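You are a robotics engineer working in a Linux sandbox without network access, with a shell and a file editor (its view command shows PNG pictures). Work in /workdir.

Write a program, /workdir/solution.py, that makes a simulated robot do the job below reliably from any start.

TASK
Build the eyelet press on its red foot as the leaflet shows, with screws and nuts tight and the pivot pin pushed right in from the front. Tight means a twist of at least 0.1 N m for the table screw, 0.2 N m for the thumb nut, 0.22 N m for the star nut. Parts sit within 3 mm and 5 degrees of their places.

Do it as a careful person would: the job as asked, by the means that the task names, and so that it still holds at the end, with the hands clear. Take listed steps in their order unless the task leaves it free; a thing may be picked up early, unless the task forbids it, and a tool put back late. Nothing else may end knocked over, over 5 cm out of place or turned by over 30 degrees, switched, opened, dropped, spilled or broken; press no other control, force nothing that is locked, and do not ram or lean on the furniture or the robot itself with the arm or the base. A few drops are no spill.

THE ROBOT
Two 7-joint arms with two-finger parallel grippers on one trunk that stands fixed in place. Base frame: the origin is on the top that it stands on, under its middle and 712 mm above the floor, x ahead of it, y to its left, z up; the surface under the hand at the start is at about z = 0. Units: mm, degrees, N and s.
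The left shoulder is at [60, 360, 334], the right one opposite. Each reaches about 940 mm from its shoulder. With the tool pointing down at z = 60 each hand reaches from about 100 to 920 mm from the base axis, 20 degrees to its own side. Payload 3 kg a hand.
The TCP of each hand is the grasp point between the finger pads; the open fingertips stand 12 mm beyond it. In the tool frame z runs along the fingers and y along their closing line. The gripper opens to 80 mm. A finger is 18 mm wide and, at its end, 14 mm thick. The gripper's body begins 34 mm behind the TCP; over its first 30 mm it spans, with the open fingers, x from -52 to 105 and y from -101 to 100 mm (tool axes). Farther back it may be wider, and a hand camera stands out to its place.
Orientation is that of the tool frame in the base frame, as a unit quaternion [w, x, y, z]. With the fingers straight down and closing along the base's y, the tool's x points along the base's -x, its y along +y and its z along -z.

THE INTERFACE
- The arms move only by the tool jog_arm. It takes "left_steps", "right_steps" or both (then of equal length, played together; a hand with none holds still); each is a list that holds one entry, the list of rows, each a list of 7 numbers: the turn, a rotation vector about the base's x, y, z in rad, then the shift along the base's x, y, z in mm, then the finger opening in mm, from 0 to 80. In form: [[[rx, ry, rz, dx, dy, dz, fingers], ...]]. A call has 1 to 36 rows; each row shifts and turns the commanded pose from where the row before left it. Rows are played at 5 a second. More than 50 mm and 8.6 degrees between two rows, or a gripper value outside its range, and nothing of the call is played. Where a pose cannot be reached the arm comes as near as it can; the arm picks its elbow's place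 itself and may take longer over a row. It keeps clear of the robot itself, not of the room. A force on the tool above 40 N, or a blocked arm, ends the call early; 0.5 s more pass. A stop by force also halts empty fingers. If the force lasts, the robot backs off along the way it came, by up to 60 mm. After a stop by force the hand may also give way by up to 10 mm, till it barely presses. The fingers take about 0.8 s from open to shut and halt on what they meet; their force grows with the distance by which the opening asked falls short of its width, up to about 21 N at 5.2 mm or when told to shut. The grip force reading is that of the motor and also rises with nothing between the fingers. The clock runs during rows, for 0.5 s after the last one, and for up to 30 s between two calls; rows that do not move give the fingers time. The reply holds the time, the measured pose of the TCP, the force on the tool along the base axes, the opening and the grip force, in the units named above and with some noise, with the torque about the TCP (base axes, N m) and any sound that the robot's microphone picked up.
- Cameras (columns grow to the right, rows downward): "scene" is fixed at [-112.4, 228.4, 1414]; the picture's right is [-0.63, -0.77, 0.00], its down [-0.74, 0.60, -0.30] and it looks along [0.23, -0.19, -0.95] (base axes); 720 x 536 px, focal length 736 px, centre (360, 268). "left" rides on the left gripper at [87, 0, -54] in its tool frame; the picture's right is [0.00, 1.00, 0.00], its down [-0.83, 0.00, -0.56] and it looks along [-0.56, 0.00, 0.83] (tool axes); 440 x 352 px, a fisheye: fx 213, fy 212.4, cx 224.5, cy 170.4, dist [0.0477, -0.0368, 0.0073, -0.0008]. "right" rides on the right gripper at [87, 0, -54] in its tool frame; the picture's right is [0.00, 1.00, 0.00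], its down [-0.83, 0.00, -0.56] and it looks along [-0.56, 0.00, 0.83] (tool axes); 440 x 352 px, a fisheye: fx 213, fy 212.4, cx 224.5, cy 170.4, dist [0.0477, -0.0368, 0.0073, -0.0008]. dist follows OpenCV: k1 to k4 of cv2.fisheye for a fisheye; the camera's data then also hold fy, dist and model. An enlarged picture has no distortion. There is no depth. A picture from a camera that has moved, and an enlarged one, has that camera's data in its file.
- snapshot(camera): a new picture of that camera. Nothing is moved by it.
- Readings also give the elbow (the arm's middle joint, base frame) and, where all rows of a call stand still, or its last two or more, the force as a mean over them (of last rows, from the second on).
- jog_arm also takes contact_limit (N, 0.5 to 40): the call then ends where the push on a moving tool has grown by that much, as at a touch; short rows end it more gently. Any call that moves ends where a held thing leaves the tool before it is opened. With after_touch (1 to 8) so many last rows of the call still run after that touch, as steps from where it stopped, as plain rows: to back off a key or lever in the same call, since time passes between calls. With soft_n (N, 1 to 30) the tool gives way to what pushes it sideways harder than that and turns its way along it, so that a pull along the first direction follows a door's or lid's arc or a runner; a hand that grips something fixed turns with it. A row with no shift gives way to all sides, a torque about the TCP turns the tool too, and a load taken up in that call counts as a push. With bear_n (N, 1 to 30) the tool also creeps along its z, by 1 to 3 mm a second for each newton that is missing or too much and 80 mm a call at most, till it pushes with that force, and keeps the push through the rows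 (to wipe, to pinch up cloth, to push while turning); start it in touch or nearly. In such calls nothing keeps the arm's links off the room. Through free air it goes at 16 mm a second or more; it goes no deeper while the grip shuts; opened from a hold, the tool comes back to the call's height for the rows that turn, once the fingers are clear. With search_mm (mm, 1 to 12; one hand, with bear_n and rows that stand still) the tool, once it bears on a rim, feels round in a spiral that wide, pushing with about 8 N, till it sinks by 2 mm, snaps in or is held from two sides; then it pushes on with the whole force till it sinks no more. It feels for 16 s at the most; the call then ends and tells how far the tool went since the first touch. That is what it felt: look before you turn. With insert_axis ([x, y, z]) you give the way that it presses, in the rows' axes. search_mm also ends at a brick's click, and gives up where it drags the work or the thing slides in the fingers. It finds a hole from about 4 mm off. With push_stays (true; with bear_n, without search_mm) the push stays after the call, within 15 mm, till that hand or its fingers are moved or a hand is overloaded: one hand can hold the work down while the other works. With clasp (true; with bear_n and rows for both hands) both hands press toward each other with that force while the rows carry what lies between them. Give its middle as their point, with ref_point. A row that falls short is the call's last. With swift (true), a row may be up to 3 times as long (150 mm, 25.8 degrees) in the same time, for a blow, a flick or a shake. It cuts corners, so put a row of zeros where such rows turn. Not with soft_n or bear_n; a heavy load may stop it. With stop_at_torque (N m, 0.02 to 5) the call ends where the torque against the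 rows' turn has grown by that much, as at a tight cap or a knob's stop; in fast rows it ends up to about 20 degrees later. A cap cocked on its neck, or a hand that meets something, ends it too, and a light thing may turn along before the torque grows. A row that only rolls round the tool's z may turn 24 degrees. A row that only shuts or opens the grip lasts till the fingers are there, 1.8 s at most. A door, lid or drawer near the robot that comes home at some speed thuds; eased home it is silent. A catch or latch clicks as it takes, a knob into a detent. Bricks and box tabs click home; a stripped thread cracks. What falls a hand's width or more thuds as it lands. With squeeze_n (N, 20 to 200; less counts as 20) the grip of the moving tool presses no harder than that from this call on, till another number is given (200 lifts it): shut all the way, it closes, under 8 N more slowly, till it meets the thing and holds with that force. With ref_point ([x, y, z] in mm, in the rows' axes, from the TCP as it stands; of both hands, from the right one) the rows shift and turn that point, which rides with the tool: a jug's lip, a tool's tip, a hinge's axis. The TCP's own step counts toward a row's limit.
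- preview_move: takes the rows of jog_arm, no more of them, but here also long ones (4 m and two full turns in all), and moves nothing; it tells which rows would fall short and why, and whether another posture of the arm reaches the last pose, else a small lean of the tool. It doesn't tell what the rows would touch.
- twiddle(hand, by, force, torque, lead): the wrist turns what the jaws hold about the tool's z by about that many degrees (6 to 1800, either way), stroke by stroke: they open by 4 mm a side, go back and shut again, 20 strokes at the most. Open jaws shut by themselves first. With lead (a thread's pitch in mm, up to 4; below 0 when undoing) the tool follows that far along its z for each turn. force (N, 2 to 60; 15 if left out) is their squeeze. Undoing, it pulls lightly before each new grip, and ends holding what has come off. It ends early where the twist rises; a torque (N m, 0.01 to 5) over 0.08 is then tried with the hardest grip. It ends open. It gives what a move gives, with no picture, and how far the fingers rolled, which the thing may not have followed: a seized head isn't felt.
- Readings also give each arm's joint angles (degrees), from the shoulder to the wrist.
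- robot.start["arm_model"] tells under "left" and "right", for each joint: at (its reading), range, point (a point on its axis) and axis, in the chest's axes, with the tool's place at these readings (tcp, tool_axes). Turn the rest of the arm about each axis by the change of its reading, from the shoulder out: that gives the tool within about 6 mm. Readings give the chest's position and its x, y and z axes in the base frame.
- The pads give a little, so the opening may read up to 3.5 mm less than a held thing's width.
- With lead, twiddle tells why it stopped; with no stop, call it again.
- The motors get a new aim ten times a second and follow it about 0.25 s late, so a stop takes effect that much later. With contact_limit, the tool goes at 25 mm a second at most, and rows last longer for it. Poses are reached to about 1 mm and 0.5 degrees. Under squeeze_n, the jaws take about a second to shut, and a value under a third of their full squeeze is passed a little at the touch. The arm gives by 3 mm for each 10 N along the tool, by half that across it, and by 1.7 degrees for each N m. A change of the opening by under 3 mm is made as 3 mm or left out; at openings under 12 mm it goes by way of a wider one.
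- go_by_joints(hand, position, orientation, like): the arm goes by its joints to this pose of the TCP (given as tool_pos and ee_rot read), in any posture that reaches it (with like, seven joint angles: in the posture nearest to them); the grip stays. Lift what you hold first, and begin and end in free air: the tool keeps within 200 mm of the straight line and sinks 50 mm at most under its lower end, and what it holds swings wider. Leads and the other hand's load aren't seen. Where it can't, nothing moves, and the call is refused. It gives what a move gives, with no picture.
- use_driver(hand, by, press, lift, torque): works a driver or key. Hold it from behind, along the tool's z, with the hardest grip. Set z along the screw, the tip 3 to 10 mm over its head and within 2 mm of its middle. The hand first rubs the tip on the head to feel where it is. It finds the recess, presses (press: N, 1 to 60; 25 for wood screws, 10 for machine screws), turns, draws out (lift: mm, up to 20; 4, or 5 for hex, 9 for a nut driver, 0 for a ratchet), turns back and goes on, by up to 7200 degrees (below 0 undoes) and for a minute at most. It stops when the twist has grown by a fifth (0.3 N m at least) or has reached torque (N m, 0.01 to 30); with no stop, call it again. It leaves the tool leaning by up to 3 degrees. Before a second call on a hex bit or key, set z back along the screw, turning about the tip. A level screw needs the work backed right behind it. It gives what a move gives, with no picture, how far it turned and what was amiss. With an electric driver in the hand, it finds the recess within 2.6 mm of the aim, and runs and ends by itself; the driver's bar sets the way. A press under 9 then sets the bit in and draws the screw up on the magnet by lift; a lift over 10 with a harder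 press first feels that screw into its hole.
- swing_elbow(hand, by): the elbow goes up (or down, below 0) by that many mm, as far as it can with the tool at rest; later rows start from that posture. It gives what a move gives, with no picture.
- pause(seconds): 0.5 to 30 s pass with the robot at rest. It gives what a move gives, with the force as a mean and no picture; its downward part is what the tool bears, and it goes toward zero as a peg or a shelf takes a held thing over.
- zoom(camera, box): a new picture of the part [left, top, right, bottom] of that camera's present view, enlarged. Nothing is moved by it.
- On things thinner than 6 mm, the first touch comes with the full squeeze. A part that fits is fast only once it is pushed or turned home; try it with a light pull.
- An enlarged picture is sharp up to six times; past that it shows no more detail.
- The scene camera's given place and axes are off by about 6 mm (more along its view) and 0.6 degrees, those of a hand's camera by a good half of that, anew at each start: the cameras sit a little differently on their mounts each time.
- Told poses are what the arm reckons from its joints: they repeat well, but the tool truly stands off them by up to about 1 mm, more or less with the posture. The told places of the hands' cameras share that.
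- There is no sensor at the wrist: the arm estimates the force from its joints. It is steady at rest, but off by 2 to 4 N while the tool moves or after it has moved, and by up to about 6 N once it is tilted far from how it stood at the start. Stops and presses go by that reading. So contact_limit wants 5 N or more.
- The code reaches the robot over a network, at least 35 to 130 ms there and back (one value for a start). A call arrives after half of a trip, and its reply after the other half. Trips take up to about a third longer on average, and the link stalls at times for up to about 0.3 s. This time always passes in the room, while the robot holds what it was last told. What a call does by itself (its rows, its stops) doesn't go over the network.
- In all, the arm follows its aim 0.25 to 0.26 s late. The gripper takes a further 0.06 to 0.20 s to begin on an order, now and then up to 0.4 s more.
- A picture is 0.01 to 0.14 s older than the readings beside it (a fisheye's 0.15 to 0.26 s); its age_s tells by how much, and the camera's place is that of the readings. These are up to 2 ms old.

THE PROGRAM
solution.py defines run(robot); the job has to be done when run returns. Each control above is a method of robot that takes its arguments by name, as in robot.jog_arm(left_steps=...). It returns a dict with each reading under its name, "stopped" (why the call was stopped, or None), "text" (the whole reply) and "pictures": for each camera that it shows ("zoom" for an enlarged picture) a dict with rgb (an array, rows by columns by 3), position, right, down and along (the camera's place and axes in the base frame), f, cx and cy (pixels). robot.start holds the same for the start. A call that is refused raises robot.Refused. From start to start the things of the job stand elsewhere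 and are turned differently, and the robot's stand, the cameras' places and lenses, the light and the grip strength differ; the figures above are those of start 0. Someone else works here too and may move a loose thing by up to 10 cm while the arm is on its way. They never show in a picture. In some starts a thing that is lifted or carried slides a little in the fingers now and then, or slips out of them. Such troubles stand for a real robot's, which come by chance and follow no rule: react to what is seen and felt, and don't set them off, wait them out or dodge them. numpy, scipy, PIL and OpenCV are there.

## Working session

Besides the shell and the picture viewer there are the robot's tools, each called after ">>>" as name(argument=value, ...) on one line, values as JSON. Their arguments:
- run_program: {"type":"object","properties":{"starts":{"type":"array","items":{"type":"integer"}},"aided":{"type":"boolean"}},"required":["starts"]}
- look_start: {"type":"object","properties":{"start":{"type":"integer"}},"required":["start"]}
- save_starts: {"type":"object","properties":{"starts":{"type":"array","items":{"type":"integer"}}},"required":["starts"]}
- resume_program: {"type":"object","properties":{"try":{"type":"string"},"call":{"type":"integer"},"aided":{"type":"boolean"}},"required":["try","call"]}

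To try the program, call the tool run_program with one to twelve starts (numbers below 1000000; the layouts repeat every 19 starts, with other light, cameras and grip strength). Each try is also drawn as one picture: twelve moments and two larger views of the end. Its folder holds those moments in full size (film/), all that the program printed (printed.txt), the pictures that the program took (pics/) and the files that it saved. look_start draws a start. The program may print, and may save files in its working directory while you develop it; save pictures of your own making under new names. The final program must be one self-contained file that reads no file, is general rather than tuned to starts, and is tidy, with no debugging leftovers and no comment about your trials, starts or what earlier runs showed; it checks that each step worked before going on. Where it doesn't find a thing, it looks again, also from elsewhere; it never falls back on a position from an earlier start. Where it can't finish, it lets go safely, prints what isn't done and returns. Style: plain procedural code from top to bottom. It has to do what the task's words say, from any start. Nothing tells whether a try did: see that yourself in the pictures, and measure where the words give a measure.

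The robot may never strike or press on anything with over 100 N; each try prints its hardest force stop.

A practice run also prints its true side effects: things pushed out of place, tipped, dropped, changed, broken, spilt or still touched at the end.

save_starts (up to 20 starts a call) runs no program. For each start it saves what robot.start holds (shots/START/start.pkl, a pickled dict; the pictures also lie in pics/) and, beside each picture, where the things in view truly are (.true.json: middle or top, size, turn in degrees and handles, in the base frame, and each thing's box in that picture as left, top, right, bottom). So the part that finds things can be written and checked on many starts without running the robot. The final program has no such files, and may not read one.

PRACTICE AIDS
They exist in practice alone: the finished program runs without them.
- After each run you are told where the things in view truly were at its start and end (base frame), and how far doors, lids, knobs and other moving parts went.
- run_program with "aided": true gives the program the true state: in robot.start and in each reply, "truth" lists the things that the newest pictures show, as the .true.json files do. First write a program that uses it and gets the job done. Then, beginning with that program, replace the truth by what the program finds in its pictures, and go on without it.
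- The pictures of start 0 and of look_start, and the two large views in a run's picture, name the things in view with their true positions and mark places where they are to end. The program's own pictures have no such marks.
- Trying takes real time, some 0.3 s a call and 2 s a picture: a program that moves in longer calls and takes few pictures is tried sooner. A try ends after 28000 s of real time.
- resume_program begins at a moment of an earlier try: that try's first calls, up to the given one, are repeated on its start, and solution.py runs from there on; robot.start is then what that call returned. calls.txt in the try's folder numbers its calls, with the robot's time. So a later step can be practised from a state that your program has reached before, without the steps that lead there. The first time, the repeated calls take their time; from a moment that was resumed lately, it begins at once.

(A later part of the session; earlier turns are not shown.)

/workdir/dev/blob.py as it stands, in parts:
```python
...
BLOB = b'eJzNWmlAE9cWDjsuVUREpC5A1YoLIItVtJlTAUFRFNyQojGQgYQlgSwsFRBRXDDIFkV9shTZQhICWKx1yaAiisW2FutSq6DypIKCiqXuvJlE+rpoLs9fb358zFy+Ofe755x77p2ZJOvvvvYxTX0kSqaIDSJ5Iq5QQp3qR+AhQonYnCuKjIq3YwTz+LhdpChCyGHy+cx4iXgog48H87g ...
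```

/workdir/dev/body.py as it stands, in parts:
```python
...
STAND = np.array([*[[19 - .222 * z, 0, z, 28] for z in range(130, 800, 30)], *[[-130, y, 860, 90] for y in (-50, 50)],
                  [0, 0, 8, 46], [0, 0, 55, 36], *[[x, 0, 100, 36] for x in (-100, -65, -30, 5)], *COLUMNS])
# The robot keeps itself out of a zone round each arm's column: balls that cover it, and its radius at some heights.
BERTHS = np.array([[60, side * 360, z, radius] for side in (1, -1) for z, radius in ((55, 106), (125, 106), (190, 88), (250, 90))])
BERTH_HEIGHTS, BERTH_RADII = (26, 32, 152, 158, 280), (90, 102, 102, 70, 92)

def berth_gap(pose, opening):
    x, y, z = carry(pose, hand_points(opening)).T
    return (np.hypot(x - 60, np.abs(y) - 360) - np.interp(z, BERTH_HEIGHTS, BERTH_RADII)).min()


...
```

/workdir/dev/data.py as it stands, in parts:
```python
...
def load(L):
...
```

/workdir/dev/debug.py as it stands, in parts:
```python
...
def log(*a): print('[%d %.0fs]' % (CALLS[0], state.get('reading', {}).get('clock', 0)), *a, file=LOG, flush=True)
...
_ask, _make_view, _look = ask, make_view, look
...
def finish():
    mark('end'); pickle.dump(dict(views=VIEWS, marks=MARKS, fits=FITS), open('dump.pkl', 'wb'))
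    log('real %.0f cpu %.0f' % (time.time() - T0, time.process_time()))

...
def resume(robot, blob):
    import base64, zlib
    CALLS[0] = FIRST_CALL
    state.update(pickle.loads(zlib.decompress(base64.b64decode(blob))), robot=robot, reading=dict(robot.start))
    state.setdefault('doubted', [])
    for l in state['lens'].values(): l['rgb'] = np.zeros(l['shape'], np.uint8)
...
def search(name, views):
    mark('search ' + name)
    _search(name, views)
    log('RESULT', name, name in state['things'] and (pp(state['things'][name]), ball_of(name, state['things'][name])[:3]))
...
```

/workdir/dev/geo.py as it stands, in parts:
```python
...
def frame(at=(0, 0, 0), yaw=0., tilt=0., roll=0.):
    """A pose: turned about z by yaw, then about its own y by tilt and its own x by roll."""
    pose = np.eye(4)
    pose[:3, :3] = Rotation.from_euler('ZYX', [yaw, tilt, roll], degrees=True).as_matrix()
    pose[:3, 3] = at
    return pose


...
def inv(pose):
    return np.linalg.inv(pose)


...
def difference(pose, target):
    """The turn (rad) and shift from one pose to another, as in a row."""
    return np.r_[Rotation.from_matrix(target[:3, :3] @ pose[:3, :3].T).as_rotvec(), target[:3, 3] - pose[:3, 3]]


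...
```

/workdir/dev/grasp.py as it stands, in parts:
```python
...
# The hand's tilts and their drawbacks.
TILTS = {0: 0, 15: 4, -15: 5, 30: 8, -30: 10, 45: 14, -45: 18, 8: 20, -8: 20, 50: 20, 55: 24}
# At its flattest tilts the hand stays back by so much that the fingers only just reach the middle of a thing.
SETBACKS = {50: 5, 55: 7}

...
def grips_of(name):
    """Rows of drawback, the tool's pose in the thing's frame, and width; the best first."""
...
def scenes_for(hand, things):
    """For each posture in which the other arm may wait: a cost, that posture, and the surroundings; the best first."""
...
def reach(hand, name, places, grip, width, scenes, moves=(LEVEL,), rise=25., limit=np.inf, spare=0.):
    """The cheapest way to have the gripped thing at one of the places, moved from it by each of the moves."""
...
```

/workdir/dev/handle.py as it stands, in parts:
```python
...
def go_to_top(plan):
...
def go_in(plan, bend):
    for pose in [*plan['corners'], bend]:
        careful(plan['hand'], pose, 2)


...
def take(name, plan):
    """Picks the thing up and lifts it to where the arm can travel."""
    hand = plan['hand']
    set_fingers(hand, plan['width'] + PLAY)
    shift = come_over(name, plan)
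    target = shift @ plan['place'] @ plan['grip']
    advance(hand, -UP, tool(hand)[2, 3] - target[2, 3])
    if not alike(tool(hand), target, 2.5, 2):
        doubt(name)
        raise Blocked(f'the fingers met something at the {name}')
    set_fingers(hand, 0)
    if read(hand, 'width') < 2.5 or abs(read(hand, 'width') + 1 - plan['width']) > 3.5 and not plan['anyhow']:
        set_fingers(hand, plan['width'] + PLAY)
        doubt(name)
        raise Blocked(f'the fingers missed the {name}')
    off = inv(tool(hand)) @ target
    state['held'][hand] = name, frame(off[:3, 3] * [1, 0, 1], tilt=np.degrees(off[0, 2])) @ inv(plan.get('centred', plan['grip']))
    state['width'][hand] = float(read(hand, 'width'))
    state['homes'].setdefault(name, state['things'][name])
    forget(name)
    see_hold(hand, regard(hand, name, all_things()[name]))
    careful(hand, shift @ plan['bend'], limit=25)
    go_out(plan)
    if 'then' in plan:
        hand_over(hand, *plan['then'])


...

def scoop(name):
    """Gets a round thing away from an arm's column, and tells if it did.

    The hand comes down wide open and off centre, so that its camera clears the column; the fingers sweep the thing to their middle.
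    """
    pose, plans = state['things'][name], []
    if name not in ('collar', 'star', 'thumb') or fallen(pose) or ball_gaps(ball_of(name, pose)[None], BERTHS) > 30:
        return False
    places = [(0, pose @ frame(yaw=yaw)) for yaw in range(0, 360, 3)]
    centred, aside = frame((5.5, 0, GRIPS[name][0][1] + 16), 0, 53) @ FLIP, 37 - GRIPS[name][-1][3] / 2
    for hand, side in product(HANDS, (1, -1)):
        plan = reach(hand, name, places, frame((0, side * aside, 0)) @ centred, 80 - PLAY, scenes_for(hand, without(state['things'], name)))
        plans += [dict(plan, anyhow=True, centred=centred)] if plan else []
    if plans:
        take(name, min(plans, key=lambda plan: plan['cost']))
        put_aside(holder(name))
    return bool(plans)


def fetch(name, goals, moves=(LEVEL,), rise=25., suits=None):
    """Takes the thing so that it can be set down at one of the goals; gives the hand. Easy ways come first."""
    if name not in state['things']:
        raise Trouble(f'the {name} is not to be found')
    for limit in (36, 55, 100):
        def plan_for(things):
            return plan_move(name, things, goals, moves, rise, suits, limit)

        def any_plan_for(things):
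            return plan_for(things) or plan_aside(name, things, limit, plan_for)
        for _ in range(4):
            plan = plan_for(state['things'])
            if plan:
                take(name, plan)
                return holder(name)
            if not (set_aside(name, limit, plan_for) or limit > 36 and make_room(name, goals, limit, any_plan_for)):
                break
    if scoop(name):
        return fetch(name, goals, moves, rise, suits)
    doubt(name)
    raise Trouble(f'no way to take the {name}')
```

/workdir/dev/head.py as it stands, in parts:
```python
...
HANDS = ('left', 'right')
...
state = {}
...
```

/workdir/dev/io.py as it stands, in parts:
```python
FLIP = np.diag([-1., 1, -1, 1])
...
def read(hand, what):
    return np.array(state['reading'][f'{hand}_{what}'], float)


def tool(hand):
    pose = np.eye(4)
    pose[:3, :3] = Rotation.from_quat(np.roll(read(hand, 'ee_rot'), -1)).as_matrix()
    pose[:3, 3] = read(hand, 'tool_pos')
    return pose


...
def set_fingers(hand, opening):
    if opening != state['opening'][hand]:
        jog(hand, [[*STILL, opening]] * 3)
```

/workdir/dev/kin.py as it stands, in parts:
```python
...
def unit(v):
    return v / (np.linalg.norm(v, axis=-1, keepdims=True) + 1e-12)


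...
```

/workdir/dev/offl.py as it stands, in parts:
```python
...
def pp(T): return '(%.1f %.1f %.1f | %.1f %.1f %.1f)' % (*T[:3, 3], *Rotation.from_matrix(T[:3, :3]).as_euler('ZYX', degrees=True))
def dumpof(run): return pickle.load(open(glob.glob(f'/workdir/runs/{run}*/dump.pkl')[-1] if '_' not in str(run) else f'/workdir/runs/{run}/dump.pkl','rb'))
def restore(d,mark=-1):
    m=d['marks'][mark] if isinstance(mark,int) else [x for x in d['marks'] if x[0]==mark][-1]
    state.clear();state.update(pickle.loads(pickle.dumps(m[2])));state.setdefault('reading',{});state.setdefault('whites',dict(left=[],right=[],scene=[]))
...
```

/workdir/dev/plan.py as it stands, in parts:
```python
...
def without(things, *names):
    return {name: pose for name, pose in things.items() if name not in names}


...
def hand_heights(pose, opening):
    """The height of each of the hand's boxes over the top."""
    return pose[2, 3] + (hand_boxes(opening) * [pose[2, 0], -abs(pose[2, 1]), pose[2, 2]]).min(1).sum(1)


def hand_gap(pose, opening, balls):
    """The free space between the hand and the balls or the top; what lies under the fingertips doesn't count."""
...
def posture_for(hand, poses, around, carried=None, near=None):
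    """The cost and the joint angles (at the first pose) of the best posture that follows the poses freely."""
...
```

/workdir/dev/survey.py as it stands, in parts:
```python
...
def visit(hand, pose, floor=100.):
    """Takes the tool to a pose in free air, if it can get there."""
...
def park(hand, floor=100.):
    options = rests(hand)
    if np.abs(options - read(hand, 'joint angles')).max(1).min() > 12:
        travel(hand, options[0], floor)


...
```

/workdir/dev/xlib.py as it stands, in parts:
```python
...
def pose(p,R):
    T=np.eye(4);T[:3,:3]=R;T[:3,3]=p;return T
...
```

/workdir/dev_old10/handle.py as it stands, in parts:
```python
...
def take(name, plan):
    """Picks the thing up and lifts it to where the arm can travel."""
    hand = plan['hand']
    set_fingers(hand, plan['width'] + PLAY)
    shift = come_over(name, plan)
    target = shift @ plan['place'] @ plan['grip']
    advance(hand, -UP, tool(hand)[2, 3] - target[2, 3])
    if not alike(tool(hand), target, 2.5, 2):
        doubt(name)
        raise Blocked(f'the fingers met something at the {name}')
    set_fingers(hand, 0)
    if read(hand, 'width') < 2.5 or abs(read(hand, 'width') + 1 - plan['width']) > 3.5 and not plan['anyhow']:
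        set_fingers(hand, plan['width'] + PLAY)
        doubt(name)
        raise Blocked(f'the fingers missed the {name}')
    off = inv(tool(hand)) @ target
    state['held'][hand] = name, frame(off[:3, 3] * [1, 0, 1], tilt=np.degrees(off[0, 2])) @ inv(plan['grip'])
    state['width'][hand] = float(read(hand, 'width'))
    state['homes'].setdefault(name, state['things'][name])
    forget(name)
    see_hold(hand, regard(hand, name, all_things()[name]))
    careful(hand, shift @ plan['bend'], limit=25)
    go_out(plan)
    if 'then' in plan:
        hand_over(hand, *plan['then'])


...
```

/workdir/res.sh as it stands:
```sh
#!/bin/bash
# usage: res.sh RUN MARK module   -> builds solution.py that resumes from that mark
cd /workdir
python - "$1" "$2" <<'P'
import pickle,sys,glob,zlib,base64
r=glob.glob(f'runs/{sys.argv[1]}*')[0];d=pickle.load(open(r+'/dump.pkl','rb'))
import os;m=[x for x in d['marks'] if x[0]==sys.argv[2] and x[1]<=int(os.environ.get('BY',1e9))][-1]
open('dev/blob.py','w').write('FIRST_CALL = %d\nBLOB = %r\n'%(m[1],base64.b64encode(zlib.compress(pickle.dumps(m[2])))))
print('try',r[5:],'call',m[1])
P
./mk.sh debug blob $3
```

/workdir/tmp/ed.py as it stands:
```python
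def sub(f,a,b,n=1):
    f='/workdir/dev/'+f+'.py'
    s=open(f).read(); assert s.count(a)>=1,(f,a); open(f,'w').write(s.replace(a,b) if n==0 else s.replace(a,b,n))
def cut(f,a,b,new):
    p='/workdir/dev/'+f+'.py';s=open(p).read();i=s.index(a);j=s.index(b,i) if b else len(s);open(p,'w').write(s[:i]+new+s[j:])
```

```bash
cd /workdir && cat > dev/e19.py <<'P'
def run(robot):
    resume(robot, BLOB)
    import re
    try:
        name = 'collar'; things = state['things']; hand = 'left'; pose = things[name]
        C = np.array([60, 360, 0.]); out = unit((pose[:3, 3] - C) * [1, 1, 0]); b = np.degrees(np.arctan2(out[1], out[0]))
        grip = frame((0, -21, 0)) @ frame((25, 0, 30), 0, 53) @ FLIP
        plan = reach(hand, name, [(0, frame(pose[:3, 3], b + 27))], grip, 68, scenes_for(hand, without(things, name)))
        set_fingers(hand, 80.); go_to_top(plan); go_in(plan, plan['bend'])
        def probe(tilt, z, f, phi):
            r0, step = 140, 2.
            for k in range(2):
                T = frame(C + out * r0, b + phi) @ frame((f, -21 * np.sign(phi), z), 0, tilt) @ FLIP
                far = frame(out * 20) @ T
                rows = [[*difference(tool(hand), far), 80], [0, 0, 0, *(-out * 20), 80]] + [[0, 0, 0, *(-out * step), 80]] * 34
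                t = _ask('preview_move', **{hand + '_steps': [[[float(v) for v in r] for r in rows]]})['text']
                t = [l for l in t.split('\n') if 'short' in l or 'would' in l][:1]; t = t[0] if t else ''
                m = re.search(r'rows? (\d+)', t)
                if not m or int(m[1]) < 3: print(t); return
                r0 = r0 - step * (int(m[1]) - 3)
                if k == 0: r0 += 6; step = .4
            T = frame(C + out * r0, b + phi) @ frame((f, -21 * np.sign(phi), z), 0, tilt) @ FLIP
            print(tilt, z, f, phi, 'r %.1f' % r0, 'model gap %.1f' % berth_gap(T, 80))
        for tilt, z in ((50, 16.6), (53, 17.2), (55, 19.5)):
            for phi in (1, 15, 22, 28, 34, 40, -28, -34): probe(tilt, z, 5.5, phi)
    except Exception: log(traceback.format_exc()); print(traceback.format_exc())
    finish()
P
./res.sh 041_start73 "take_stock parts" e19
```

```text
try 041_start73 call 135
2407 /workdir/solution.py
```

>>> resume_program(try="041_start73", call=135)

```text
start 73: the program ran to its end; ended at 119 s after 55 calls; force stops 0; side effects: none; picture: runs/058_start73/film.png
truly, at the start (base frame, mm): press table middle [323.0, 282.0, 4.0], turned 124.0 degrees; eyelet anvil middle [428.0, 77.0, 17.0], turned 112.0 degrees; edge guide middle [224.0, 393.0, 9.0], turned -141.0 degrees; spacer tube middle [239.0, 264.0, 30.0], turned 70.0 degrees; press arm middle [465.0, 346.0, 39.0], turned 13.0 degrees; return spring middle [211.0, 324.0, 13.0], turned -15.0 degrees; press ram middle [412.0, -221.0, 52.0], turned -87.0 degrees; press lever middle [307.0, -88.0, 16.0], turned 121.0 degrees; pivot pin middle [316.0, -224.0, 20.0], turned -87.0 degrees; table screw middle [404.0, -76.0, 19.0], turned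 -87.0 degrees; table screw middle [406.0, -119.0, 19.0], turned -87.0 degrees; thumb nut middle [265.0, 11.0, 8.0], turned -84.0 degrees; star nut middle [159.0, -151.0, 8.0], turned -98.0 degrees; desk fan vanes middle [414.0, 543.0, 265.0], turned to 0.0 degrees (shut 0.0, open 180.0); leaflet middle [573.0, 9.0, 133.0], turned -85.0 degrees; desk fan middle [455.0, 551.0, 200.0], turned -80.0 degrees
truly, at the end (base frame, mm): press table middle [323.0, 282.0, 4.0], turned 124.0 degrees; eyelet anvil middle [428.0, 77.0, 17.0], turned 112.0 degrees; edge guide middle [224.0, 393.0, 9.0], turned -141.0 degrees; spacer tube middle [239.0, 264.0, 30.0], turned 70.0 degrees; press arm middle [465.0, 346.0, 39.0], turned 13.0 degrees; clamp collar middle [83.0, 468.0, 4.0], turned -74.0 degrees; return spring middle [211.0, 324.0, 13.0], turned -15.0 degrees; press ram middle [412.0, -221.0, 52.0], turned -87.0 degrees; press lever middle [307.0, -88.0, 16.0], turned 121.0 degrees; pivot pin middle [316.0, -224.0, 20.0], turned -87.0 degrees; table screw middle [404.0, -76.0, 19.0], turned -87.0 degrees; table screw middle [406.0, -119.0, 19.0], turned -87.0 degrees; thumb nut middle [265.0, 11.0, 8.0], turned -84.0 degrees; star nut middle [159.0, -151.0, 8.0], turned -98.0 degrees; desk fan speed dial middle [386.0, 539.0, 47.0], turned to 0.0 degrees (shut 0.0, open 120.0); desk fan middle [455.0, 551.0, 200.0], turned -80.0 degrees
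truly, parts that move: desk fan vanes turns from 0 (shut) to 180 (open) degrees: 0 at the start, 0 to 0 on the way, 0 at the end; desk fan speed dial turns from 0 (shut) to 120 (open) degrees: 0 at the start, 0 to 0 on the way, 0 at the end
50 16.6 5.5 1 r 107.2 model gap -14.1
50 16.6 5.5 15 r 104.4 model gap -14.3



50 16.6 5.5 40 r 106.0 model gap -10.7
50 16.6 5.5 -28 r 98.0 model gap -17.3
50 16.6 5.5 -34 r 96.8 model gap -16.8
53 17.2 5.5 1 r 102.0 model gap -13.4
53 17.2 5.5 15 r 99.2 model gap -14.0



53 17.2 5.5 40 r 104.4 model gap -12.2
53 17.2 5.5 -28 r 94.0 model gap -16.5
53 17.2 5.5 -34 r 96.0 model gap -17.5
55 19.5 5.5 1 r 98.0 model gap -13.6
55 19.5 5.5 15 r 95.6 model gap -14.0



55 19.5 5.5 40 r 103.6 model gap -13.0
55 19.5 5.5 -28 r 93.6 model gap -16.6
55 19.5 5.5 -34 r 97.6 model gap -15.9
```

```bash
cd /workdir && ls runs/04[4-9]*/probe.pkl runs/05*/probe.pkl; cat > tmp/pr.py <<'P'
exec(open('dev/offl.py').read())
for f in sorted(glob.glob('runs/0[45]*/probe.pkl')):
    O=pickle.load(open(f,'rb'));print(f,len(O))
    print('   ',' | '.join(' '.join(str(x) for x in o[:6] if not isinstance(x,list)) for o in O[:60])[:1500])
    print('   ',str([x for x in O[-1] if isinstance(x,list)])[:500])
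P
python tmp/pr.py; grep -h "robot" runs/05[0-6]*/log.txt | head -5 | cut -c1-400
```

```text
runs/050_start103/probe.pkl
runs/051_start103/probe.pkl
runs/052_start103/probe.pkl
runs/053_start103/probe.pkl
runs/050_start103/probe.pkl 12
    90 5 88 0 None 0.0 | 90 30 88 0 None 0.0 | 90 60 88 0 None 0.0 | 90 100 88 0 None 0.0 | 90 140 88 0 None 0.0 | 90 200 88 0 None 0.0 | 60 5 88 0 None 0.0 | 60 30 88 0 114.5 0.0 | 60 60 88 0 114.5 0.0 | 60 100 88 0 114.5 0.0 | 60 140 88 0 114.5 0.0 | 60 200 88 0 77.0 0.0
    [['left hand would fall short: row 33, 34, 35, 36 (row 33: the arm would meet the other arm; short by 5.0 mm and 0.0 degrees; no clear posture reaches the last pose from here)', 'left hand would fall short: row 25, 26, 27, 28, 29, 30, 31, 32, 33, 34, 35, 36 (row 25: the arm would meet the other arm; short by 3.0 mm and 0.0 degrees; no clear posture reaches the last pose from here)']]
runs/051_start103/probe.pkl 37
    -30 70 80 20 None 0.0 | -30 70 80 50 None 0.0 | -20 70 80 10 None 0.0 | -20 70 80 40 None 0.0 | -10 70 80 0 None 0.0 | -10 70 80 30 None 0.0 | 0 70 80 0 None 0.0 | 0 70 80 20 None 0.0 | 10 70 80 0 None 0.0 | 10 70 80 10 116.0 0.0 | 20 70 80 0 116.0 0.0 | 30 70 80 0 114.0 0.0 | 40 70 80 0 116.0 0.0 | 50 70 80 0 116.0 0.0 | 60 70 80 0 115.5 0.0 | 70 70 80 -10 117.5 0.0 | 70 70 80 0 116.0 0.0 | 80 70 80 -20 118.0 0.0 | 80 70 80 -5 None 0.0 | 90 70 80 -30 None 0.0 | 90 70 80 -15 None 0.0 | 100 70 80 -40 None 0.0 | 100 70 80 -25 None 0.0 | 110 70 80 -50 None 0.0 | 110 70 80 -35 None 0.0 | 120 70 80 -60 None 0.0 | 120 70 80 -45 None 0.0 | 60 145 90 0 114.0 0.0 | 60 150 90 0 114.0 0.0 | 60 155 90 0 114.0 0.0 | 60 160 90 0 113.0 0.0 | 60 165 90 0 78.0 0.0 | 60 170 90 0 78.5 0.0 | 60 180 90 0 78.5 0.0 | 60 240 90 0 None 0.0 | 60 10 70 0 88.0 0.0 | 60 20 70 0 95.0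 0.0
    [["left hand would fall short: row 28, 29, 30, 31, 32, 33, 34, 35, 36 (row 28: the arm would meet the robot's body; short by 3.0 mm and 0.0 degrees; no clear posture reaches the last pose from here)", "left hand would fall short: row 29, 30, 31, 32, 33, 34, 35, 36 (row 29: the arm would meet the robot's body; short by 3.0 mm and 0.0 degrees; no clear posture reaches the last pose from here; it does with the tool turned by [-13.0, 7.0, 0.0] degrees about the base axes)"]]
runs/052_start103/probe.pkl 29
    50 10 85 0 63.5 0.0 | 50 15 85 0 69.5 0.0 | 50 20 85 0 86.5 0.0 | 50 25 85 0 115.5 0.0 | 50 30 85 0 116.0 0.0 | 50 35 85 0 116.0 0.0 | 50 40 85 0 116.0 0.0 | 50 19 15 0 190.0 48.0 | 50 19 30 0 162.5 48.0 | 50 19 40 0 144.5 48.0 | 50 19 45 0 135.5 48.0 | 50 19 50 0 126.5 48.0 | 50 19 53 0 121.0 48.0 | 50 19 56 0 115.5 48.0 | 50 19 60 0 108.0 48.0 | 50 19 50 -20 129.0 48.0 | 50 19 50 -10 128.0 48.0 | 50 19 50 10 128.0 48.0 | 50 19 50 20 129.0 48.0 | 50 19 55 -20 120.0 48.0 | 50 19 55 -10 118.5 48.0 | 50 19 55 10 119.0 48.0 | 50 19 55 20 120.5 48.0 | 50 19 -40 0 113.0 48.0 | 50 19 -35 0 119.0 48.0 | 50 19 -30 0 125.0 48.0 | 50 19 -25 0 130.5 48.0 | 50 19 -15 0 141.0 48.0 | 50 19 -1 0 153.5 48.0
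    [["left hand would fall short: row 14, 15, 16, 17, 18, 19, 20, 21, 22, 23, 24, 25, 26, 27, 28, 29, 30, 31, 32, 33, 34, 35, 36 (row 14: the arm would meet the robot's body; short by 5.0 mm and 0.0 degrees; no clear posture reaches the last pose from here)", "left hand would fall short: row 24, 25, 26, 27, 28, 29, 30, 31, 32, 33, 34, 35, 36 (row 24: the arm would meet the robot's body; short by 3.0 mm and 0.0 degrees; no clear posture reaches the last pose from here; it does with the tool turned b
runs/053_start103/probe.pkl 30
    0 10 88 0 None 0.0 | 0 25 88 0 64.5 0.0 | 0 40 88 0 64.5 0.0 | 0 60 88 0 45.0 0.0 | 0 75 88 0 44.0 0.0 | 0 90 88 0 43.5 0.0 | 0 105 88 0 33.0 0.0 | 0 120 88 0 None 0.0 | 0 135 88 0 None 0.0 | 0 150 88 0 None 0.0 | 0 200 88 0 None 0.0 | -20 100 88 0 44.5 0.0 | 20 100 88 0 44.0 0.0 | 40 100 88 0 43.0 0.0 | 60 100 88 0 None 0.0 | 80 100 88 0 None 0.0 | 0 17 30 0 73.5 44.0 | 0 17 30 30 64.5 44.0 | 0 17 30 60 85.5 44.0 | 0 17 45 0 49.0 44.0 | 0 17 45 30 62.0 44.0 | 0 17 45 60 82.5 44.0 | 0 17 50 0 48.5 44.0 | 0 17 50 30 61.0 44.0 | 0 17 50 60 82.0 44.0 | 0 17 52 0 48.0 44.0 | 0 17 52 30 60.5 44.0 | 0 17 52 60 81.5 44.0 | 0 42 50 0 62.5 44.0 | 0 42 50 30 77.5 44.0
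    [["left hand would fall short: row 24, 25, 26, 27, 28, 29, 30, 31, 32, 33, 34, 35, 36 (row 24: the arm would meet the robot's body; short by 4.0 mm and 0.0 degrees; no clear posture reaches the last pose from here)", "left hand would fall short: row 26, 27, 28, 29, 30, 31, 32, 33, 34, 35, 36 (row 26: the arm would meet the robot's body; short by 3.0 mm and 0.0 degrees; no clear posture reaches the last pose from here; it does with the tool turned by [1.0, 25.0, -16.0] degrees about the base axes
[278 404s]   > jog_arm right hand out of reach, approached as far as the arm can: row 3 (row 3: the arm would meet the robot's body; short by 4.0 mm and 1.0 degrees)
[280 406s]   > jog_arm right hand out of reach, approached as far as the arm can: row 1 (row 1: the arm would meet the robot's body; short by 4.0 mm and 2.0 degrees)
[281 407s]   > jog_arm right hand out of reach, approached as far as the arm can: row 4 (row 4: the arm would meet the robot's body; short by 5.0 mm and 2.0 degrees)
[282 408s]   > jog_arm right hand out of reach, approached as far as the arm can: row 1 (row 1: the arm would meet the robot's body; short by 5.0 mm and 2.0 degrees)
[283 408s]   > jog_arm right hand out of reach, approached as far as the arm can: row 1 (row 1: the arm would meet the robot's body; short by 5.0 mm and 2.0 degrees)ls: cannot access 'runs/04[4-9]*/probe.pkl': No such file or directory
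```

```bash
cd /workdir && cat > dev/e19.py <<'P'
def run(robot):
    resume(robot, BLOB)
    import re
    try:
      for hand, sign in (('left', 1), ('right', -1)):
        C = np.array([60, 360 * sign, 0.]); set_fingers(hand, 44.)
        for bm in (-90, -60, -30, 0, 20, 40, 60, 80, 100):
            b = bm * sign; out = np.array([np.cos(np.radians(b)), np.sin(np.radians(b)), 0])
            if not visit(hand, frame(C + out * 200 + [0, 0, 190], b, 50) @ FLIP): print(hand, bm, 'no visit'); continue
            row = []
            for z in (17, 5, -20, -60):
                r0, step = 160, 2.
                for k in range(2):
                    T = frame(C + out * r0 + [0, 0, z], b, 50) @ FLIP
                    far = frame(out * 20) @ T
                    rows = [[*difference(tool(hand), far), 44], [0, 0, 0, *(-out * 20), 44]] + [[0, 0, 0, *(-out * step), 44]] * 34
                    t = _ask('preview_move', **{hand + '_steps': [[[float(v) for v in r] for r in rows]]})['text']
                    t = [l for l in t.split('\n') if 'short' in l or 'would' in l][:1]; t = t[0] if t else ''
                    m = re.search(r'rows? (\d+)', t)
                    if not m or int(m[1]) < 3: r0 = None; break
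                    r0 = r0 - step * (int(m[1]) - 3)
                    if k == 0: r0 += 6; step = .4
                row.append('z %d r %.1f gap %.1f' % (z, r0, berth_gap(frame(C + out * r0 + [0, 0, z], b, 50) @ FLIP, 44)) if r0 else t[-60:])
            print(hand, bm, read(hand, 'joint angles')[0], *row, sep=' | ')
        park(hand)
    except Exception: log(traceback.format_exc()); print(traceback.format_exc())
    finish()
P
./res.sh 041_start73 "take_stock parts" e19
```

```text
try 041_start73 call 135
2407 /workdir/solution.py
```

>>> resume_program(try="041_start73", call=135)

```text
start 73: the program ran to its end; ended at 146 s after 124 calls; force stops 0; side effects: none; picture: runs/059_start73/film.png
truly, at the start (base frame, mm): press table middle [323.0, 282.0, 4.0], turned 124.0 degrees; eyelet anvil middle [428.0, 77.0, 17.0], turned 112.0 degrees; edge guide middle [224.0, 393.0, 9.0], turned -141.0 degrees; spacer tube middle [239.0, 264.0, 30.0], turned 70.0 degrees; press arm middle [465.0, 346.0, 39.0], turned 13.0 degrees; return spring middle [211.0, 324.0, 13.0], turned -15.0 degrees; press ram middle [412.0, -221.0, 52.0], turned -87.0 degrees; press lever middle [307.0, -88.0, 16.0], turned 121.0 degrees; pivot pin middle [316.0, -224.0, 20.0], turned -87.0 degrees; table screw middle [404.0, -76.0, 19.0], turned -87.0 degrees; table screw middle [406.0, -119.0, 19.0], turned -87.0 degrees; thumb nut middle [265.0, 11.0, 8.0], turned -84.0 degrees; star nut middle [159.0, -151.0, 8.0], turned -98.0 degrees; desk fan vanes middle [414.0, 543.0, 265.0], turned to 0.0 degrees (shut 0.0, open 180.0); leaflet middle [573.0, 9.0, 133.0], turned -85.0 degrees; desk fan middle [455.0, 551.0, 200.0], turned -80.0 degrees
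truly, at the end (base frame, mm): press table middle [323.0, 282.0, 4.0], turned 124.0 degrees; eyelet anvil middle [428.0, 77.0, 17.0], turned 112.0 degrees; edge guide middle [224.0, 393.0, 9.0], turned -141.0 degrees; spacer tube middle [239.0, 264.0, 30.0], turned 70.0 degrees; press arm middle [465.0, 346.0, 39.0], turned 13.0 degrees; clamp collar middle [83.0, 468.0, 4.0], turned -74.0 degrees; return spring middle [211.0, 324.0, 13.0], turned -15.0 degrees; press ram middle [412.0, -221.0, 52.0], turned -87.0 degrees; press lever middle [307.0, -88.0, 16.0], turned 121.0 degrees; pivot pin middle [316.0, -224.0, 20.0], turned -87.0 degrees; table screw middle [404.0, -76.0, 19.0], turned -87.0 degrees; table screw middle [406.0, -119.0, 19.0], turned -87.0 degrees; thumb nut middle [265.0, 11.0, 8.0], turned -84.0 degrees; star nut middle [159.0, -151.0, 8.0], turned -98.0 degrees; desk fan vanes middle [414.0, 543.0, 265.0], turned to 0.0 degrees (shut 0.0, open 180.0)
truly, parts that move: desk fan vanes turns from 0 (shut) to 180 (open) degrees: 0 at the start, 0 to 0 on the way, 0 at the end; desk fan speed dial turns from 0 (shut) to 120 (open) degrees: 0 at the start, 0 to 0 on the way, 0 at the end
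left -90 no visit
left -60 no visit
left -30 no visit
left 0 no visit
left 20 no visit
left 40 no visit
left | 60 | -54.7 | z 17 r 113.6 gap -13.5 | z 5 r 113.6 gap -13.5 | z -20 r 113.6 gap -13.5 | z -60 r 113.2 gap -13.9
left | 80 | -71.0 | z 17 r 112.8 gap -14.3 | z 5 r 112.8 gap -14.3 | z -20 r 112.8 gap -14.3 | z -60 r 112.8 gap -14.3
left | 100 | -92.6 | z 17 r 110.4 gap -16.7 | z 5 r 110.4 gap -16.7 | z -20 r 110.4 gap -16.7 | z -60 r 110.8 gap -16.3
right | -90 | 145.3 |  turned by [-21.0, 14.0, -16.0] degrees about the base axes) |  turned by [-21.0, 14.0, -16.0] degrees about the base axes) |  turned by [-21.0, 14.0, -16.0] degrees about the base axes) | ool turned by [-30.0, 0.0, 0.0] degrees about the base axes)
right | -60 | 84.5 | z 17 r 124.8 gap -2.3 | z 5 r 124.8 gap -2.3 | z -20 r 124.8 gap -2.3 | z -60 r 124.8 gap -2.3
right | -30 | 55.4 | z 17 r 124.0 gap -3.1 | z 5 r 124.0 gap -3.1 | z -20 r 124.0 gap -3.1 | z -60 r 124.0 gap -3.1
right | 0 | 26.6 | z 17 r 122.8 gap -4.3 | z 5 r 122.8 gap -4.3 | z -20 r 122.8 gap -4.3 | z -60 r 122.8 gap -4.3
right | 20 | 6.5 | z 17 r 120.4 gap -6.7 | z 5 r 120.4 gap -6.7 | z -20 r 120.4 gap -6.7 | z -60 r 120.4 gap -6.7
right | 40 | -12.8 | z 17 r 118.0 gap -9.1 | z 5 r 118.0 gap -9.1 | z -20 r 118.0 gap -9.1 | z -60 r 118.0 gap -9.1
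right | 60 | -32.8 | z 17 r 113.2 gap -13.9 | z 5 r 113.2 gap -13.9 | z -20 r 113.2 gap -13.9 | z -60 r 113.2 gap -13.9
right | 80 | -51.8 | z 17 r 111.6 gap -15.5 | z 5 r 111.6 gap -15.5 | z -20 r 111.6 gap -15.5 | z -60 r 111.6 gap -15.5
right | 100 | -71.3 | z 17 r 109.6 gap -17.5 | z 5 r 109.6 gap -17.5 | z -20 r 109.6 gap -17.5 | z -60 r 109.6 gap -17.5
```

```bash
cd /workdir && python - <<'P'
import sys; sys.path.insert(0,'tmp')
from ed import *
cut('handle','def scoop(name):','def fetch(name','')
sub('handle',"""    if scoop(name):
        return fetch(name, goals, moves, rise, suits)
""","")
sub('handle',"inv(plan.get('centred', plan['grip']))","inv(plan['grip'])")
sub('body',"[[60, side * 360, z, radius] for side in (1, -1) for z, radius in ((55, 106), (125, 106), (190, 88), (250, 90))]","[[65, side * 354, z, radius] for side in (1, -1) for z, radius in ((55, 99), (125, 99), (190, 86), (250, 88))]")
sub('body',"(90, 102, 102, 70, 92)","(82, 94, 94, 68, 90)")
sub('body',"np.hypot(x - 60, np.abs(y) - 360)","np.hypot(x - 65, np.abs(y) - 354)")
P
./res.sh 041_start73 "take_stock parts" e17
```

```text
try 041_start73 call 135
2375 /workdir/solution.py
```

>>> resume_program(try="041_start73", call=135)

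```text
start 73: the program ran to its end; ended at 95 s after 0 calls; force stops 0; side effects: none; picture: runs/060_start73/film.png
truly, at the start (base frame, mm): press table middle [323.0, 282.0, 4.0], turned 124.0 degrees; eyelet anvil middle [428.0, 77.0, 17.0], turned 112.0 degrees; edge guide middle [224.0, 393.0, 9.0], turned -141.0 degrees; spacer tube middle [239.0, 264.0, 30.0], turned 70.0 degrees; press arm middle [465.0, 346.0, 39.0], turned 13.0 degrees; return spring middle [211.0, 324.0, 13.0], turned -15.0 degrees; press ram middle [412.0, -221.0, 52.0], turned -87.0 degrees; press lever middle [307.0, -88.0, 16.0], turned 121.0 degrees; pivot pin middle [316.0, -224.0, 20.0], turned -87.0 degrees; table screw middle [404.0, -76.0, 19.0], turned -87.0 degrees; table screw middle [406.0, -119.0, 19.0], turned -87.0 degrees; thumb nut middle [265.0, 11.0, 8.0], turned -84.0 degrees; star nut middle [159.0, -151.0, 8.0], turned -98.0 degrees; desk fan vanes middle [414.0, 543.0, 265.0], turned to 0.0 degrees (shut 0.0, open 180.0); leaflet middle [573.0, 9.0, 133.0], turned -85.0 degrees; desk fan middle [455.0, 551.0, 200.0], turned -80.0 degrees
truly, at the end (base frame, mm): press table middle [323.0, 282.0, 4.0], turned 124.0 degrees; eyelet anvil middle [428.0, 77.0, 17.0], turned 112.0 degrees; edge guide middle [224.0, 393.0, 9.0], turned -141.0 degrees; spacer tube middle [239.0, 264.0, 30.0], turned 70.0 degrees; press arm middle [465.0, 346.0, 39.0], turned 13.0 degrees; clamp collar middle [83.0, 468.0, 4.0], turned -74.0 degrees; return spring middle [211.0, 324.0, 13.0], turned -15.0 degrees; press ram middle [412.0, -221.0, 52.0], turned -87.0 degrees; press lever middle [307.0, -88.0, 16.0], turned 121.0 degrees; pivot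 pin middle [316.0, -224.0, 20.0], turned -87.0 degrees; table screw middle [404.0, -76.0, 19.0], turned -87.0 degrees; table screw middle [406.0, -119.0, 19.0], turned -87.0 degrees; thumb nut middle [265.0, 11.0, 8.0], turned -84.0 degrees; star nut middle [159.0, -151.0, 8.0], turned -98.0 degrees; cross screwdriver middle [207.0, 74.0, 15.0], turned -88.0 degrees; leaflet middle [573.0, 9.0, 133.0], turned -85.0 degrees
truly, parts that move: desk fan vanes turns from 0 (shut) to 180 (open) degrees: 0 at the start, 0 to 0 on the way, 0 at the end
collar 109.19804361326153 no way to take the collar
```

```bash
cd /workdir && cat runs/060_start73/log.txt | cut -c1-150 | head -20; cat > tmp/sc.py <<'P'
exec(open('dev/offl.py').read())
restore(dumpof('041_start73'),'take_stock parts');state['reading']={h+'_joint angles':[-45,-30,0,115,0,95,0] for h in HANDS};th=state['things']
pose=th['collar'];print(pp(pose),np.hypot(pose[0,3]-65,pose[1,3]-354))
scenes=scenes_for('left',without(th,'collar'));around=scenes[0][2]
solids=np.r_[np.c_[around['points'], np.zeros(len(around['points']))], STAND]
for d,g,w in grips_of('collar'):
    R=sorted(((berth_gap(pose@frame(yaw=y)@g,w+12),y) for y in range(0,360,15)),reverse=True)[:2]
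    for b,y in R:
        T=pose@frame(yaw=y)@g
        if b>-12: print('  ',y,'%.1f'%b,'gap %.1f'%hand_gap(T,w+12,solids),hand_heights(T,44)[[0,4,9]],posture_for('left',[T],around)[0],pp(T@FLIP))
P
python tmp/sc.py
```

```text
[135 95s] plan_move collar <dict> <24> [(0.0 0.0 0.0 | 0.0 0.0 0.0)] 25.50 <function firm at 0x7f8ea22d5c60> 36  -> None cpu 1.1
[135 95s] plan_move collar <dict> <32> {limit=36 anyhow=False} -> None cpu 1.3
[135 95s] plan_move collar <dict> <24> [(0.0 0.0 0.0 | 0.0 0.0 0.0)] 25.50 <function firm at 0x7f8ea22d5c60> 55  -> None cpu 0.9
[135 95s] plan_move collar <dict> <32> {limit=55 anyhow=False} -> None cpu 1.2
[135 95s] plan_move collar <dict> <24> [(0.0 0.0 0.0 | 0.0 0.0 0.0)] 25.50 <function firm at 0x7f8ea22d5c60> 55  -> None cpu 1.1
[135 95s] plan_move collar <dict> <32> {limit=55 anyhow=False} -> None cpu 1.4
[135 95s] plan_move collar <dict> <24> [(0.0 0.0 0.0 | 0.0 0.0 0.0)] 25.50 <function firm at 0x7f8ea22d5c60> 55  -> None cpu 1.1
[135 95s] plan_move collar <dict> <32> {limit=55 anyhow=False} -> None cpu 1.4
[135 95s] plan_move collar <dict> <24> [(0.0 0.0 0.0 | 0.0 0.0 0.0)] 25.50 <function firm at 0x7f8ea22d5c60> 55  -> None cpu 1.1
[135 95s] plan_move collar <dict> <32> {limit=55 anyhow=False} -> None cpu 1.4
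[135 95s] plan_move collar <dict> <24> [(0.0 0.0 0.0 | 0.0 0.0 0.0)] 25.50 <function firm at 0x7f8ea22d5c60> 55  -> None cpu 1.1
[135 95s] plan_move collar <dict> <32> {limit=55 anyhow=False} -> None cpu 1.3
[135 95s] plan_move collar <dict> <24> [(0.0 0.0 0.0 | 0.0 0.0 0.0)] 25.50 <function firm at 0x7f8ea22d5c60> 55  -> None cpu 1.1
[135 95s] plan_move collar <dict> <32> {limit=55 anyhow=False} -> None cpu 1.4
[135 95s] plan_move collar <dict> <24> [(0.0 0.0 0.0 | 0.0 0.0 0.0)] 25.50 <function firm at 0x7f8ea22d5c60> 55  -> None cpu 1.1
[135 95s] plan_move collar <dict> <32> {limit=55 anyhow=False} -> None cpu 1.2
[135 95s] plan_move collar <dict> <24> [(0.0 0.0 0.0 | 0.0 0.0 0.0)] 25.50 <function firm at 0x7f8ea22d5c60> 55  -> None cpu 0.9
[135 95s] plan_move collar <dict> <32> {limit=55 anyhow=False} -> None cpu 1.1
[135 95s] plan_move collar <dict> <24> [(0.0 0.0 0.0 | 0.0 0.0 0.0)] 25.50 <function firm at 0x7f8ea22d5c60> 55  -> None cpu 1.1
[135 95s] plan_move collar <dict> <32> {limit=55 anyhow=False} -> None cpu 1.4
(83.8 466.6 0.0 | -0.0 -0.0 0.0) 114.13181611718709
   255 -3.4 gap 10.3 [ 1.2  64.7  12.46] 5.993857041164873 (83.8 466.6 16.6 | -105.0 -30.0 0.0)
   270 -4.4 gap 10.3 [ 1.2  64.7  12.46] 5.846949429042721 (83.8 466.6 16.6 | -90.0 -30.0 0.0)
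   255 13.9 gap 0.0 [  1.2   62.01 -18.6 ] 10.619398502309894 (83.8 466.6 16.8 | -105.0 -45.0 0.0)
   270 12.9 gap 0.0 [  1.2   62.01 -18.6 ] 10.428348900518868 (83.8 466.6 16.8 | -90.0 -45.0 0.0)
   75 -0.5 gap 5.0 [  1.2    5.02 130.58] 7.111103901332491 (85.1 471.4 16.6 | 75.0 50.0 -0.0)
   90 -1.5 gap 5.0 [  1.2    5.02 130.58] 6.964356119294868 (83.8 471.6 16.6 | 90.0 50.0 -0.0)
   75 11.2 gap 0.0 [  1.2   -1.08 131.7 ] 4.246395022931776 (85.6 473.3 16.3 | 75.0 55.0 -0.0)
   90 10.2 gap 0.0 [  1.2   -1.08 131.7 ] 4.2711338678707556 (83.8 473.6 16.3 | 90.0 55.0 -0.0)
```

```bash
cd /workdir && python - <<'P'
import sys; sys.path.insert(0,'tmp')
from ed import *
sub('grasp',"50: 20, 55: 24}","52: 20, 55: 24}")
sub('grasp',"{50: 5, 55: 7}","{52: 5, 55: 7}")
P
./res.sh 041_start73 "take_stock parts" e17
```

```text
try 041_start73 call 135
2375 /workdir/solution.py
```

>>> resume_program(try="041_start73", call=135)

```text
start 73: the program ran to its end; ended at 265 s after 60 calls; force stops 0; side effects: none; picture: runs/061_start73/film.png
truly, at the start (base frame, mm): press table middle [323.0, 282.0, 4.0], turned 124.0 degrees; eyelet anvil middle [428.0, 77.0, 17.0], turned 112.0 degrees; edge guide middle [224.0, 393.0, 9.0], turned -141.0 degrees; spacer tube middle [239.0, 264.0, 30.0], turned 70.0 degrees; press arm middle [465.0, 346.0, 39.0], turned 13.0 degrees; return spring middle [211.0, 324.0, 13.0], turned -15.0 degrees; press ram middle [412.0, -221.0, 52.0], turned -87.0 degrees; press lever middle [307.0, -88.0, 16.0], turned 121.0 degrees; pivot pin middle [316.0, -224.0, 20.0], turned -87.0 degrees; table screw middle [404.0, -76.0, 19.0], turned -87.0 degrees; table screw middle [406.0, -119.0, 19.0], turned -87.0 degrees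; thumb nut middle [265.0, 11.0, 8.0], turned -84.0 degrees; star nut middle [159.0, -151.0, 8.0], turned -98.0 degrees; desk fan vanes middle [414.0, 543.0, 265.0], turned to 0.0 degrees (shut 0.0, open 180.0); leaflet middle [573.0, 9.0, 133.0], turned -85.0 degrees; desk fan middle [455.0, 551.0, 200.0], turned -80.0 degrees
truly, at the end (base frame, mm): press table middle [323.0, 282.0, 4.0], turned 124.0 degrees; eyelet anvil middle [428.0, 77.0, 17.0], turned 112.0 degrees; edge guide middle [224.0, 393.0, 9.0], turned -141.0 degrees; spacer tube middle [239.0, 264.0, 30.0], turned 70.0 degrees; press arm middle [465.0, 346.0, 39.0], turned 13.0 degrees; clamp collar middle [220.0, -120.0, 4.0], turned -68.0 degrees; return spring middle [211.0, 324.0, 13.0], turned -15.0 degrees; press ram middle [412.0, -221.0, 52.0], turned -87.0 degrees; press lever middle [307.0, -88.0, 16.0], turned 121.0 degrees; pivot pin middle [316.0, -224.0, 20.0], turned -87.0 degrees; table screw middle [404.0, -76.0, 19.0], turned -87.0 degrees; table screw middle [406.0, -119.0, 19.0], turned -87.0 degrees; star nut middle [159.0, -151.0, 8.0], turned -98.0 degrees; parts holder middle [356.0, -152.0, 18.0], turned -87.0 degrees; cross screwdriver middle [207.0, 74.0, 15.0], turned -88.0 degrees; leaflet middle [573.0, 9.0, 133.0], turned -85.0 degrees
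truly, parts that move: desk fan vanes turns from 0 (shut) to 180 (open) degrees: 0 at the start, 0 to 0 on the way, 0 at the end; desk fan speed dial turns from 0 (shut) to 120 (open) degrees: 0 at the start, 0 to 0 on the way, 0 at the end
collar 109.19804361326153 ok
```

```bash
cd /workdir && cat dev/drive.py dev/head.py tmp/names.py; grep -nE "\b(log|mark|pp|short)\(" dev/{head,geo,kin,mod,parts,fit,see,body,io,plan,find,survey,grasp,handle,drive,job}.py | cut -c1-120; cat lg.sh
```

```text
REAR, TIP_DOWN = frame((-80, 0, 0), tilt=90), frame((0, 0, 101), tilt=90)
SCREW_TWIST = .45


def leaves_rear_free(grip):
    return upright(grip) and hands_gap((grip, 33), (REAR, 33)) > 5


def from_behind(hand):
    return state['held'][hand][1][2, 0] > .9


def get_driver():
    """Gives the hand that holds the driver from behind."""
    hand = holder('driver') or fetch('driver', [], suits=leaves_rear_free)
    if not from_behind(hand):
        mark('held driver')
        state['first grip'] = inv(state['held'][hand][1]), state['width'][hand]
        hand_over(hand, REAR, 33)
        mark('passed driver')
    return holder('driver')


def shaft_end(views):
    """The pixel at which the driver ends, from the edges that stay put in pictures with different backgrounds."""
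    slopes = [sum(dot(slope, slope) for slope in (cv2.Sobel(view['tone'], cv2.CV_32F, *order) for order in ((1, 0), (0, 1))))
              / (4 * view['grain']) ** 2 for view in views]
    lasting = np.sqrt(np.sort(slopes, axis=0)[1])
    for least in (7, 10, 14, 5):
        mask = cv2.morphologyEx(np.uint8(lasting > least), cv2.MORPH_CLOSE, np.ones((1, 25)))
        count, labels, stats, _ = cv2.connectedComponentsWithStats(cv2.morphologyEx(mask, cv2.MORPH_OPEN, np.ones((41, 15))))
        if count > 1:
            rows, columns = np.nonzero(labels == 1 + stats[1:, cv2.CC_STAT_AREA].argmax())
            end = columns[rows < rows.min() + 20]
            if 4.5 < len(end) / 20 * 245 / views[0]['f'] < 8.3:
                return np.array([np.median(end) + .5, rows.min() + 2])
    raise Trouble('the tip of the driver is not to be seen')


def see_tip(hand):
    """Sees how the driver, held from behind, leans in the fingers."""
    start, views, length = tool(hand), [], np.linalg.norm(carry(state['held'][hand][1], (101, 0, 0)))
    for shift in disc(30, sides=5):
        glide(hand, start @ frame((*shift, 0)), contact_limit=10)
        views += pictures(hand, carry(tool(hand), (0, 0, 181)), 55)
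    eye = state['lens'][hand]['place'] @ state['mount'][hand]
    ray = unit(eye[:3, :3] @ np.r_[(shaft_end(views) - views[0]['centre']) / views[0]['f'], 1])
    ahead = -ray @ eye[:3, 3]
    tip = eye[:3, 3] + ray * (ahead + np.sqrt(length ** 2 + ahead ** 2 - eye[:3, 3] @ eye[:3, 3]))
    log('TIP', views[-1]['n'], tip)
    state['held'][hand] = 'driver', nudge([0, 0, 0, *np.degrees(np.cross(UP, tip / length))]) @ frame((0, 0, length - 101), tilt=-90)


def touch_with_tip(hand, place, within):
    """Lowers the upright driver onto a place; gives how far above it the tip seems to have stopped."""
    target = seen_shift(hand, 'foot', place[:3, 3]) @ place @ TIP_DOWN @ inv(state['held'][hand][1])
    careful(hand, raised(target, 22))
    careful(hand, raised(target, within))
    line_up(hand, raised(target, within), .4)
    advance(hand, -UP, 2 * within + 2, 6)
    return (tool(hand) - target)[2, 3]


def turn_driver(hand):
    """Presses the bit on a screw's head and turns it, till the twist has grown or the wrist has had its turn. Tells which."""
    before = read(hand, 'ft_torque')[2]
    jog(hand, [STILL] * 5, bear_n=10)
    idle, twists = (before + read(hand, 'ft_torque')[2]) / 2, [0, 0]
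    while len(twists) < 22 and np.mean(twists[-2:]) < SCREW_TWIST:
        jog(hand, [[0, 0, -np.radians(5), 0, 0, 0]] * 2 + [STILL] * 2, bear_n=10)
        twists.append(read(hand, 'ft_torque')[2] - idle)
    log('   turns', np.array(twists), read(hand, 'width'))
    jog(hand, [[0, 0, np.radians(2.5), 0, 0, 2]] * 6)
    return np.mean(twists[-2:]) >= SCREW_TWIST


def drive_once(name):
    """Sets the bit on a screw and gives it the wrist's whole turn at the most. Tells if the screw got tight."""
    hand, foot = get_driver(), state['things']['foot']
    head = foot @ frame((SEATS[name][1][0, 3], 0, 32))
    plan = bring(hand, [(0, head @ frame(yaw=yaw) @ TIP_DOWN) for yaw in ANY_WAY], [frame(roll=roll) for roll in range(0, 201, 50)], 40)
    head = plan['place'] @ inv(TIP_DOWN)
    see_tip(hand)
    longer = touch_with_tip(hand, frame(carry(foot, (0, 16, 28)) - head[:3, 3]) @ head, 10)
    log('longer', longer)
    state['held'][hand] = 'driver', state['held'][hand][1] @ frame((longer, 0, 0))
    careful(hand, raised(tool(hand), 44), limit=20)
    careful(hand, raised(head, 40) @ TIP_DOWN @ inv(state['held'][hand][1]))
    see_tip(hand)
    touch_with_tip(hand, head, 3.5)
    tight = turn_driver(hand)
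    careful(hand, raised(tool(hand), (plan['top'] - tool(hand))[2, 3]), 2, 20)
    return tight


def drive(name):
    """Tightens a screw that has been run down: the bit turns on the head till it drops in and the twist has grown."""
    if not any(drive_once(name) for _ in range(3)):
        raise Trouble(f'{name} did not get tight')


def put_back(name):
    """Lays the driver where it was taken from, or beside that place."""
    if name not in state['homes']:
        return
    home, others = state['homes'][name], cKDTree(points_of(without(state['things'], name)))
    strayed = (state['first seen'].get(name, home) - home)[:3, 3] * [1, 1, 0]
    home = frame(unit(strayed) * min(np.linalg.norm(strayed) / 2, 35)) @ home
    if name in state['things'] and alike(state['things'][name], home, 30, 15):
        return
    places = [(np.hypot(*shift) / 3, frame((*shift, 0)) @ home) for shift in [(0, 0), *disc(30, sides=6), *disc(60, sides=8)]]
    goals = [(cost, place) for cost, place in places if others.query(points_of({name: place}))[0].min() > 3]
    goals.append((np.linalg.norm(strayed) / 3, state['homes'][name]))
    hand = holder(name) or fetch(name, goals)
    if from_behind(hand):
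        hand_over(hand, *state['first grip'])
    try:
        set_down(holder(name), goals)
    except NoWay:
        put_aside(holder(name))
        set_down(fetch(name, goals), goals)
"""Builds the eyelet press on its foot, step by step as the leaflet shows. Units: mm, degrees, N."""
from itertools import combinations, product

import cv2
import numpy as np
from scipy.optimize import least_squares
from scipy.sparse.csgraph import dijkstra
from scipy.spatial import cKDTree
from scipy.spatial.transform import Rotation

HANDS = ('left', 'right')
OTHER = {'left': 'right', 'right': 'left'}
state = {}


class Trouble(Exception):
    """A step did not work."""


class Blocked(Trouble):
    """An arm could not go the way that was planned."""


class NoWay(Trouble):
    """A thing cannot be set down where it is wanted with the grip that it is held in."""
import ast,builtins,symtable
src=open('/workdir/solution.py').read();top=symtable.symtable(src,'s','exec');defined={s.get_name() for s in top.get_symbols() if s.is_assigned() or s.is_imported() or s.is_namespace()}|set(dir(builtins));used=set()
def walk(t):
    for s in t.get_symbols():
        if s.is_referenced() and (s.is_global() or t is top): used.add(s.get_name())
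    for c in t.get_children(): walk(c)
walk(top);print('undefined',used-defined);print('unused',defined-used-set(dir(builtins)))
dev/see.py:9:    tone = cv2.GaussianBlur(np.log(picture['rgb'].astype(np.float32) + 25), (0, 0), .9)
dev/handle.py:91:        log('SLID', name, pp(slid @ inv(hold)))
dev/handle.py:116:    log('meeting', cost, len(options), *postures.values())
dev/drive.py:17:        mark('held driver')
dev/drive.py:20:        mark('passed driver')
dev/drive.py:50:    log('TIP', views[-1]['n'], tip)
dev/drive.py:72:    log('   turns', np.array(twists), read(hand, 'width'))
dev/drive.py:85:    log('longer', longer)
dev/job.py:50:        log('   stuck, left %.1f' % left())
dev/job.py:57:        log('   pushed, left %.1f' % left())
dev/job.py:69:    log('   stroke %.0f %.2f' % (turned, twist))
dev/job.py:102:    log(short(plan), plan['degrees'])
dev/job.py:136:        log('   height %.1f %.1f' % (due, seen))
dev/job.py:178:    mark('held ' + name)
dev/job.py:188:    log('left', (target - tool(hand))[:3, 3] @ way)
dev/job.py:268:            mark(action.__name__ + ' ' + name)
dev/job.py:273:            log('TROUBLE', STEPS[index][0].__name__, STEPS[index][1], trouble)
dev/job.py:274:            mark('trouble')
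#!/bin/bash
# usage: lg.sh RUN [from-regex]
f=$(ls -d /workdir/runs/$1* | head -1)/log.txt
sed -n "/${2:-.}/,\$p" $f | grep -v "^  File\|^    " | sed -E 's/\[\[0 \([^]]*\)\]( \[[^]]*\])*\]/<goals>/; s/ +/ /g; s/\[ /[/g; s/ cpu 0\.[0-9]$//; s/\(the readings are from after the stop\); the commanded pose is now the measured one//; s/-0\.0([ )])/0\1/g; s/ 0\.0([ )])/ 0\1/g' | cut -c1-${W:-230}
```

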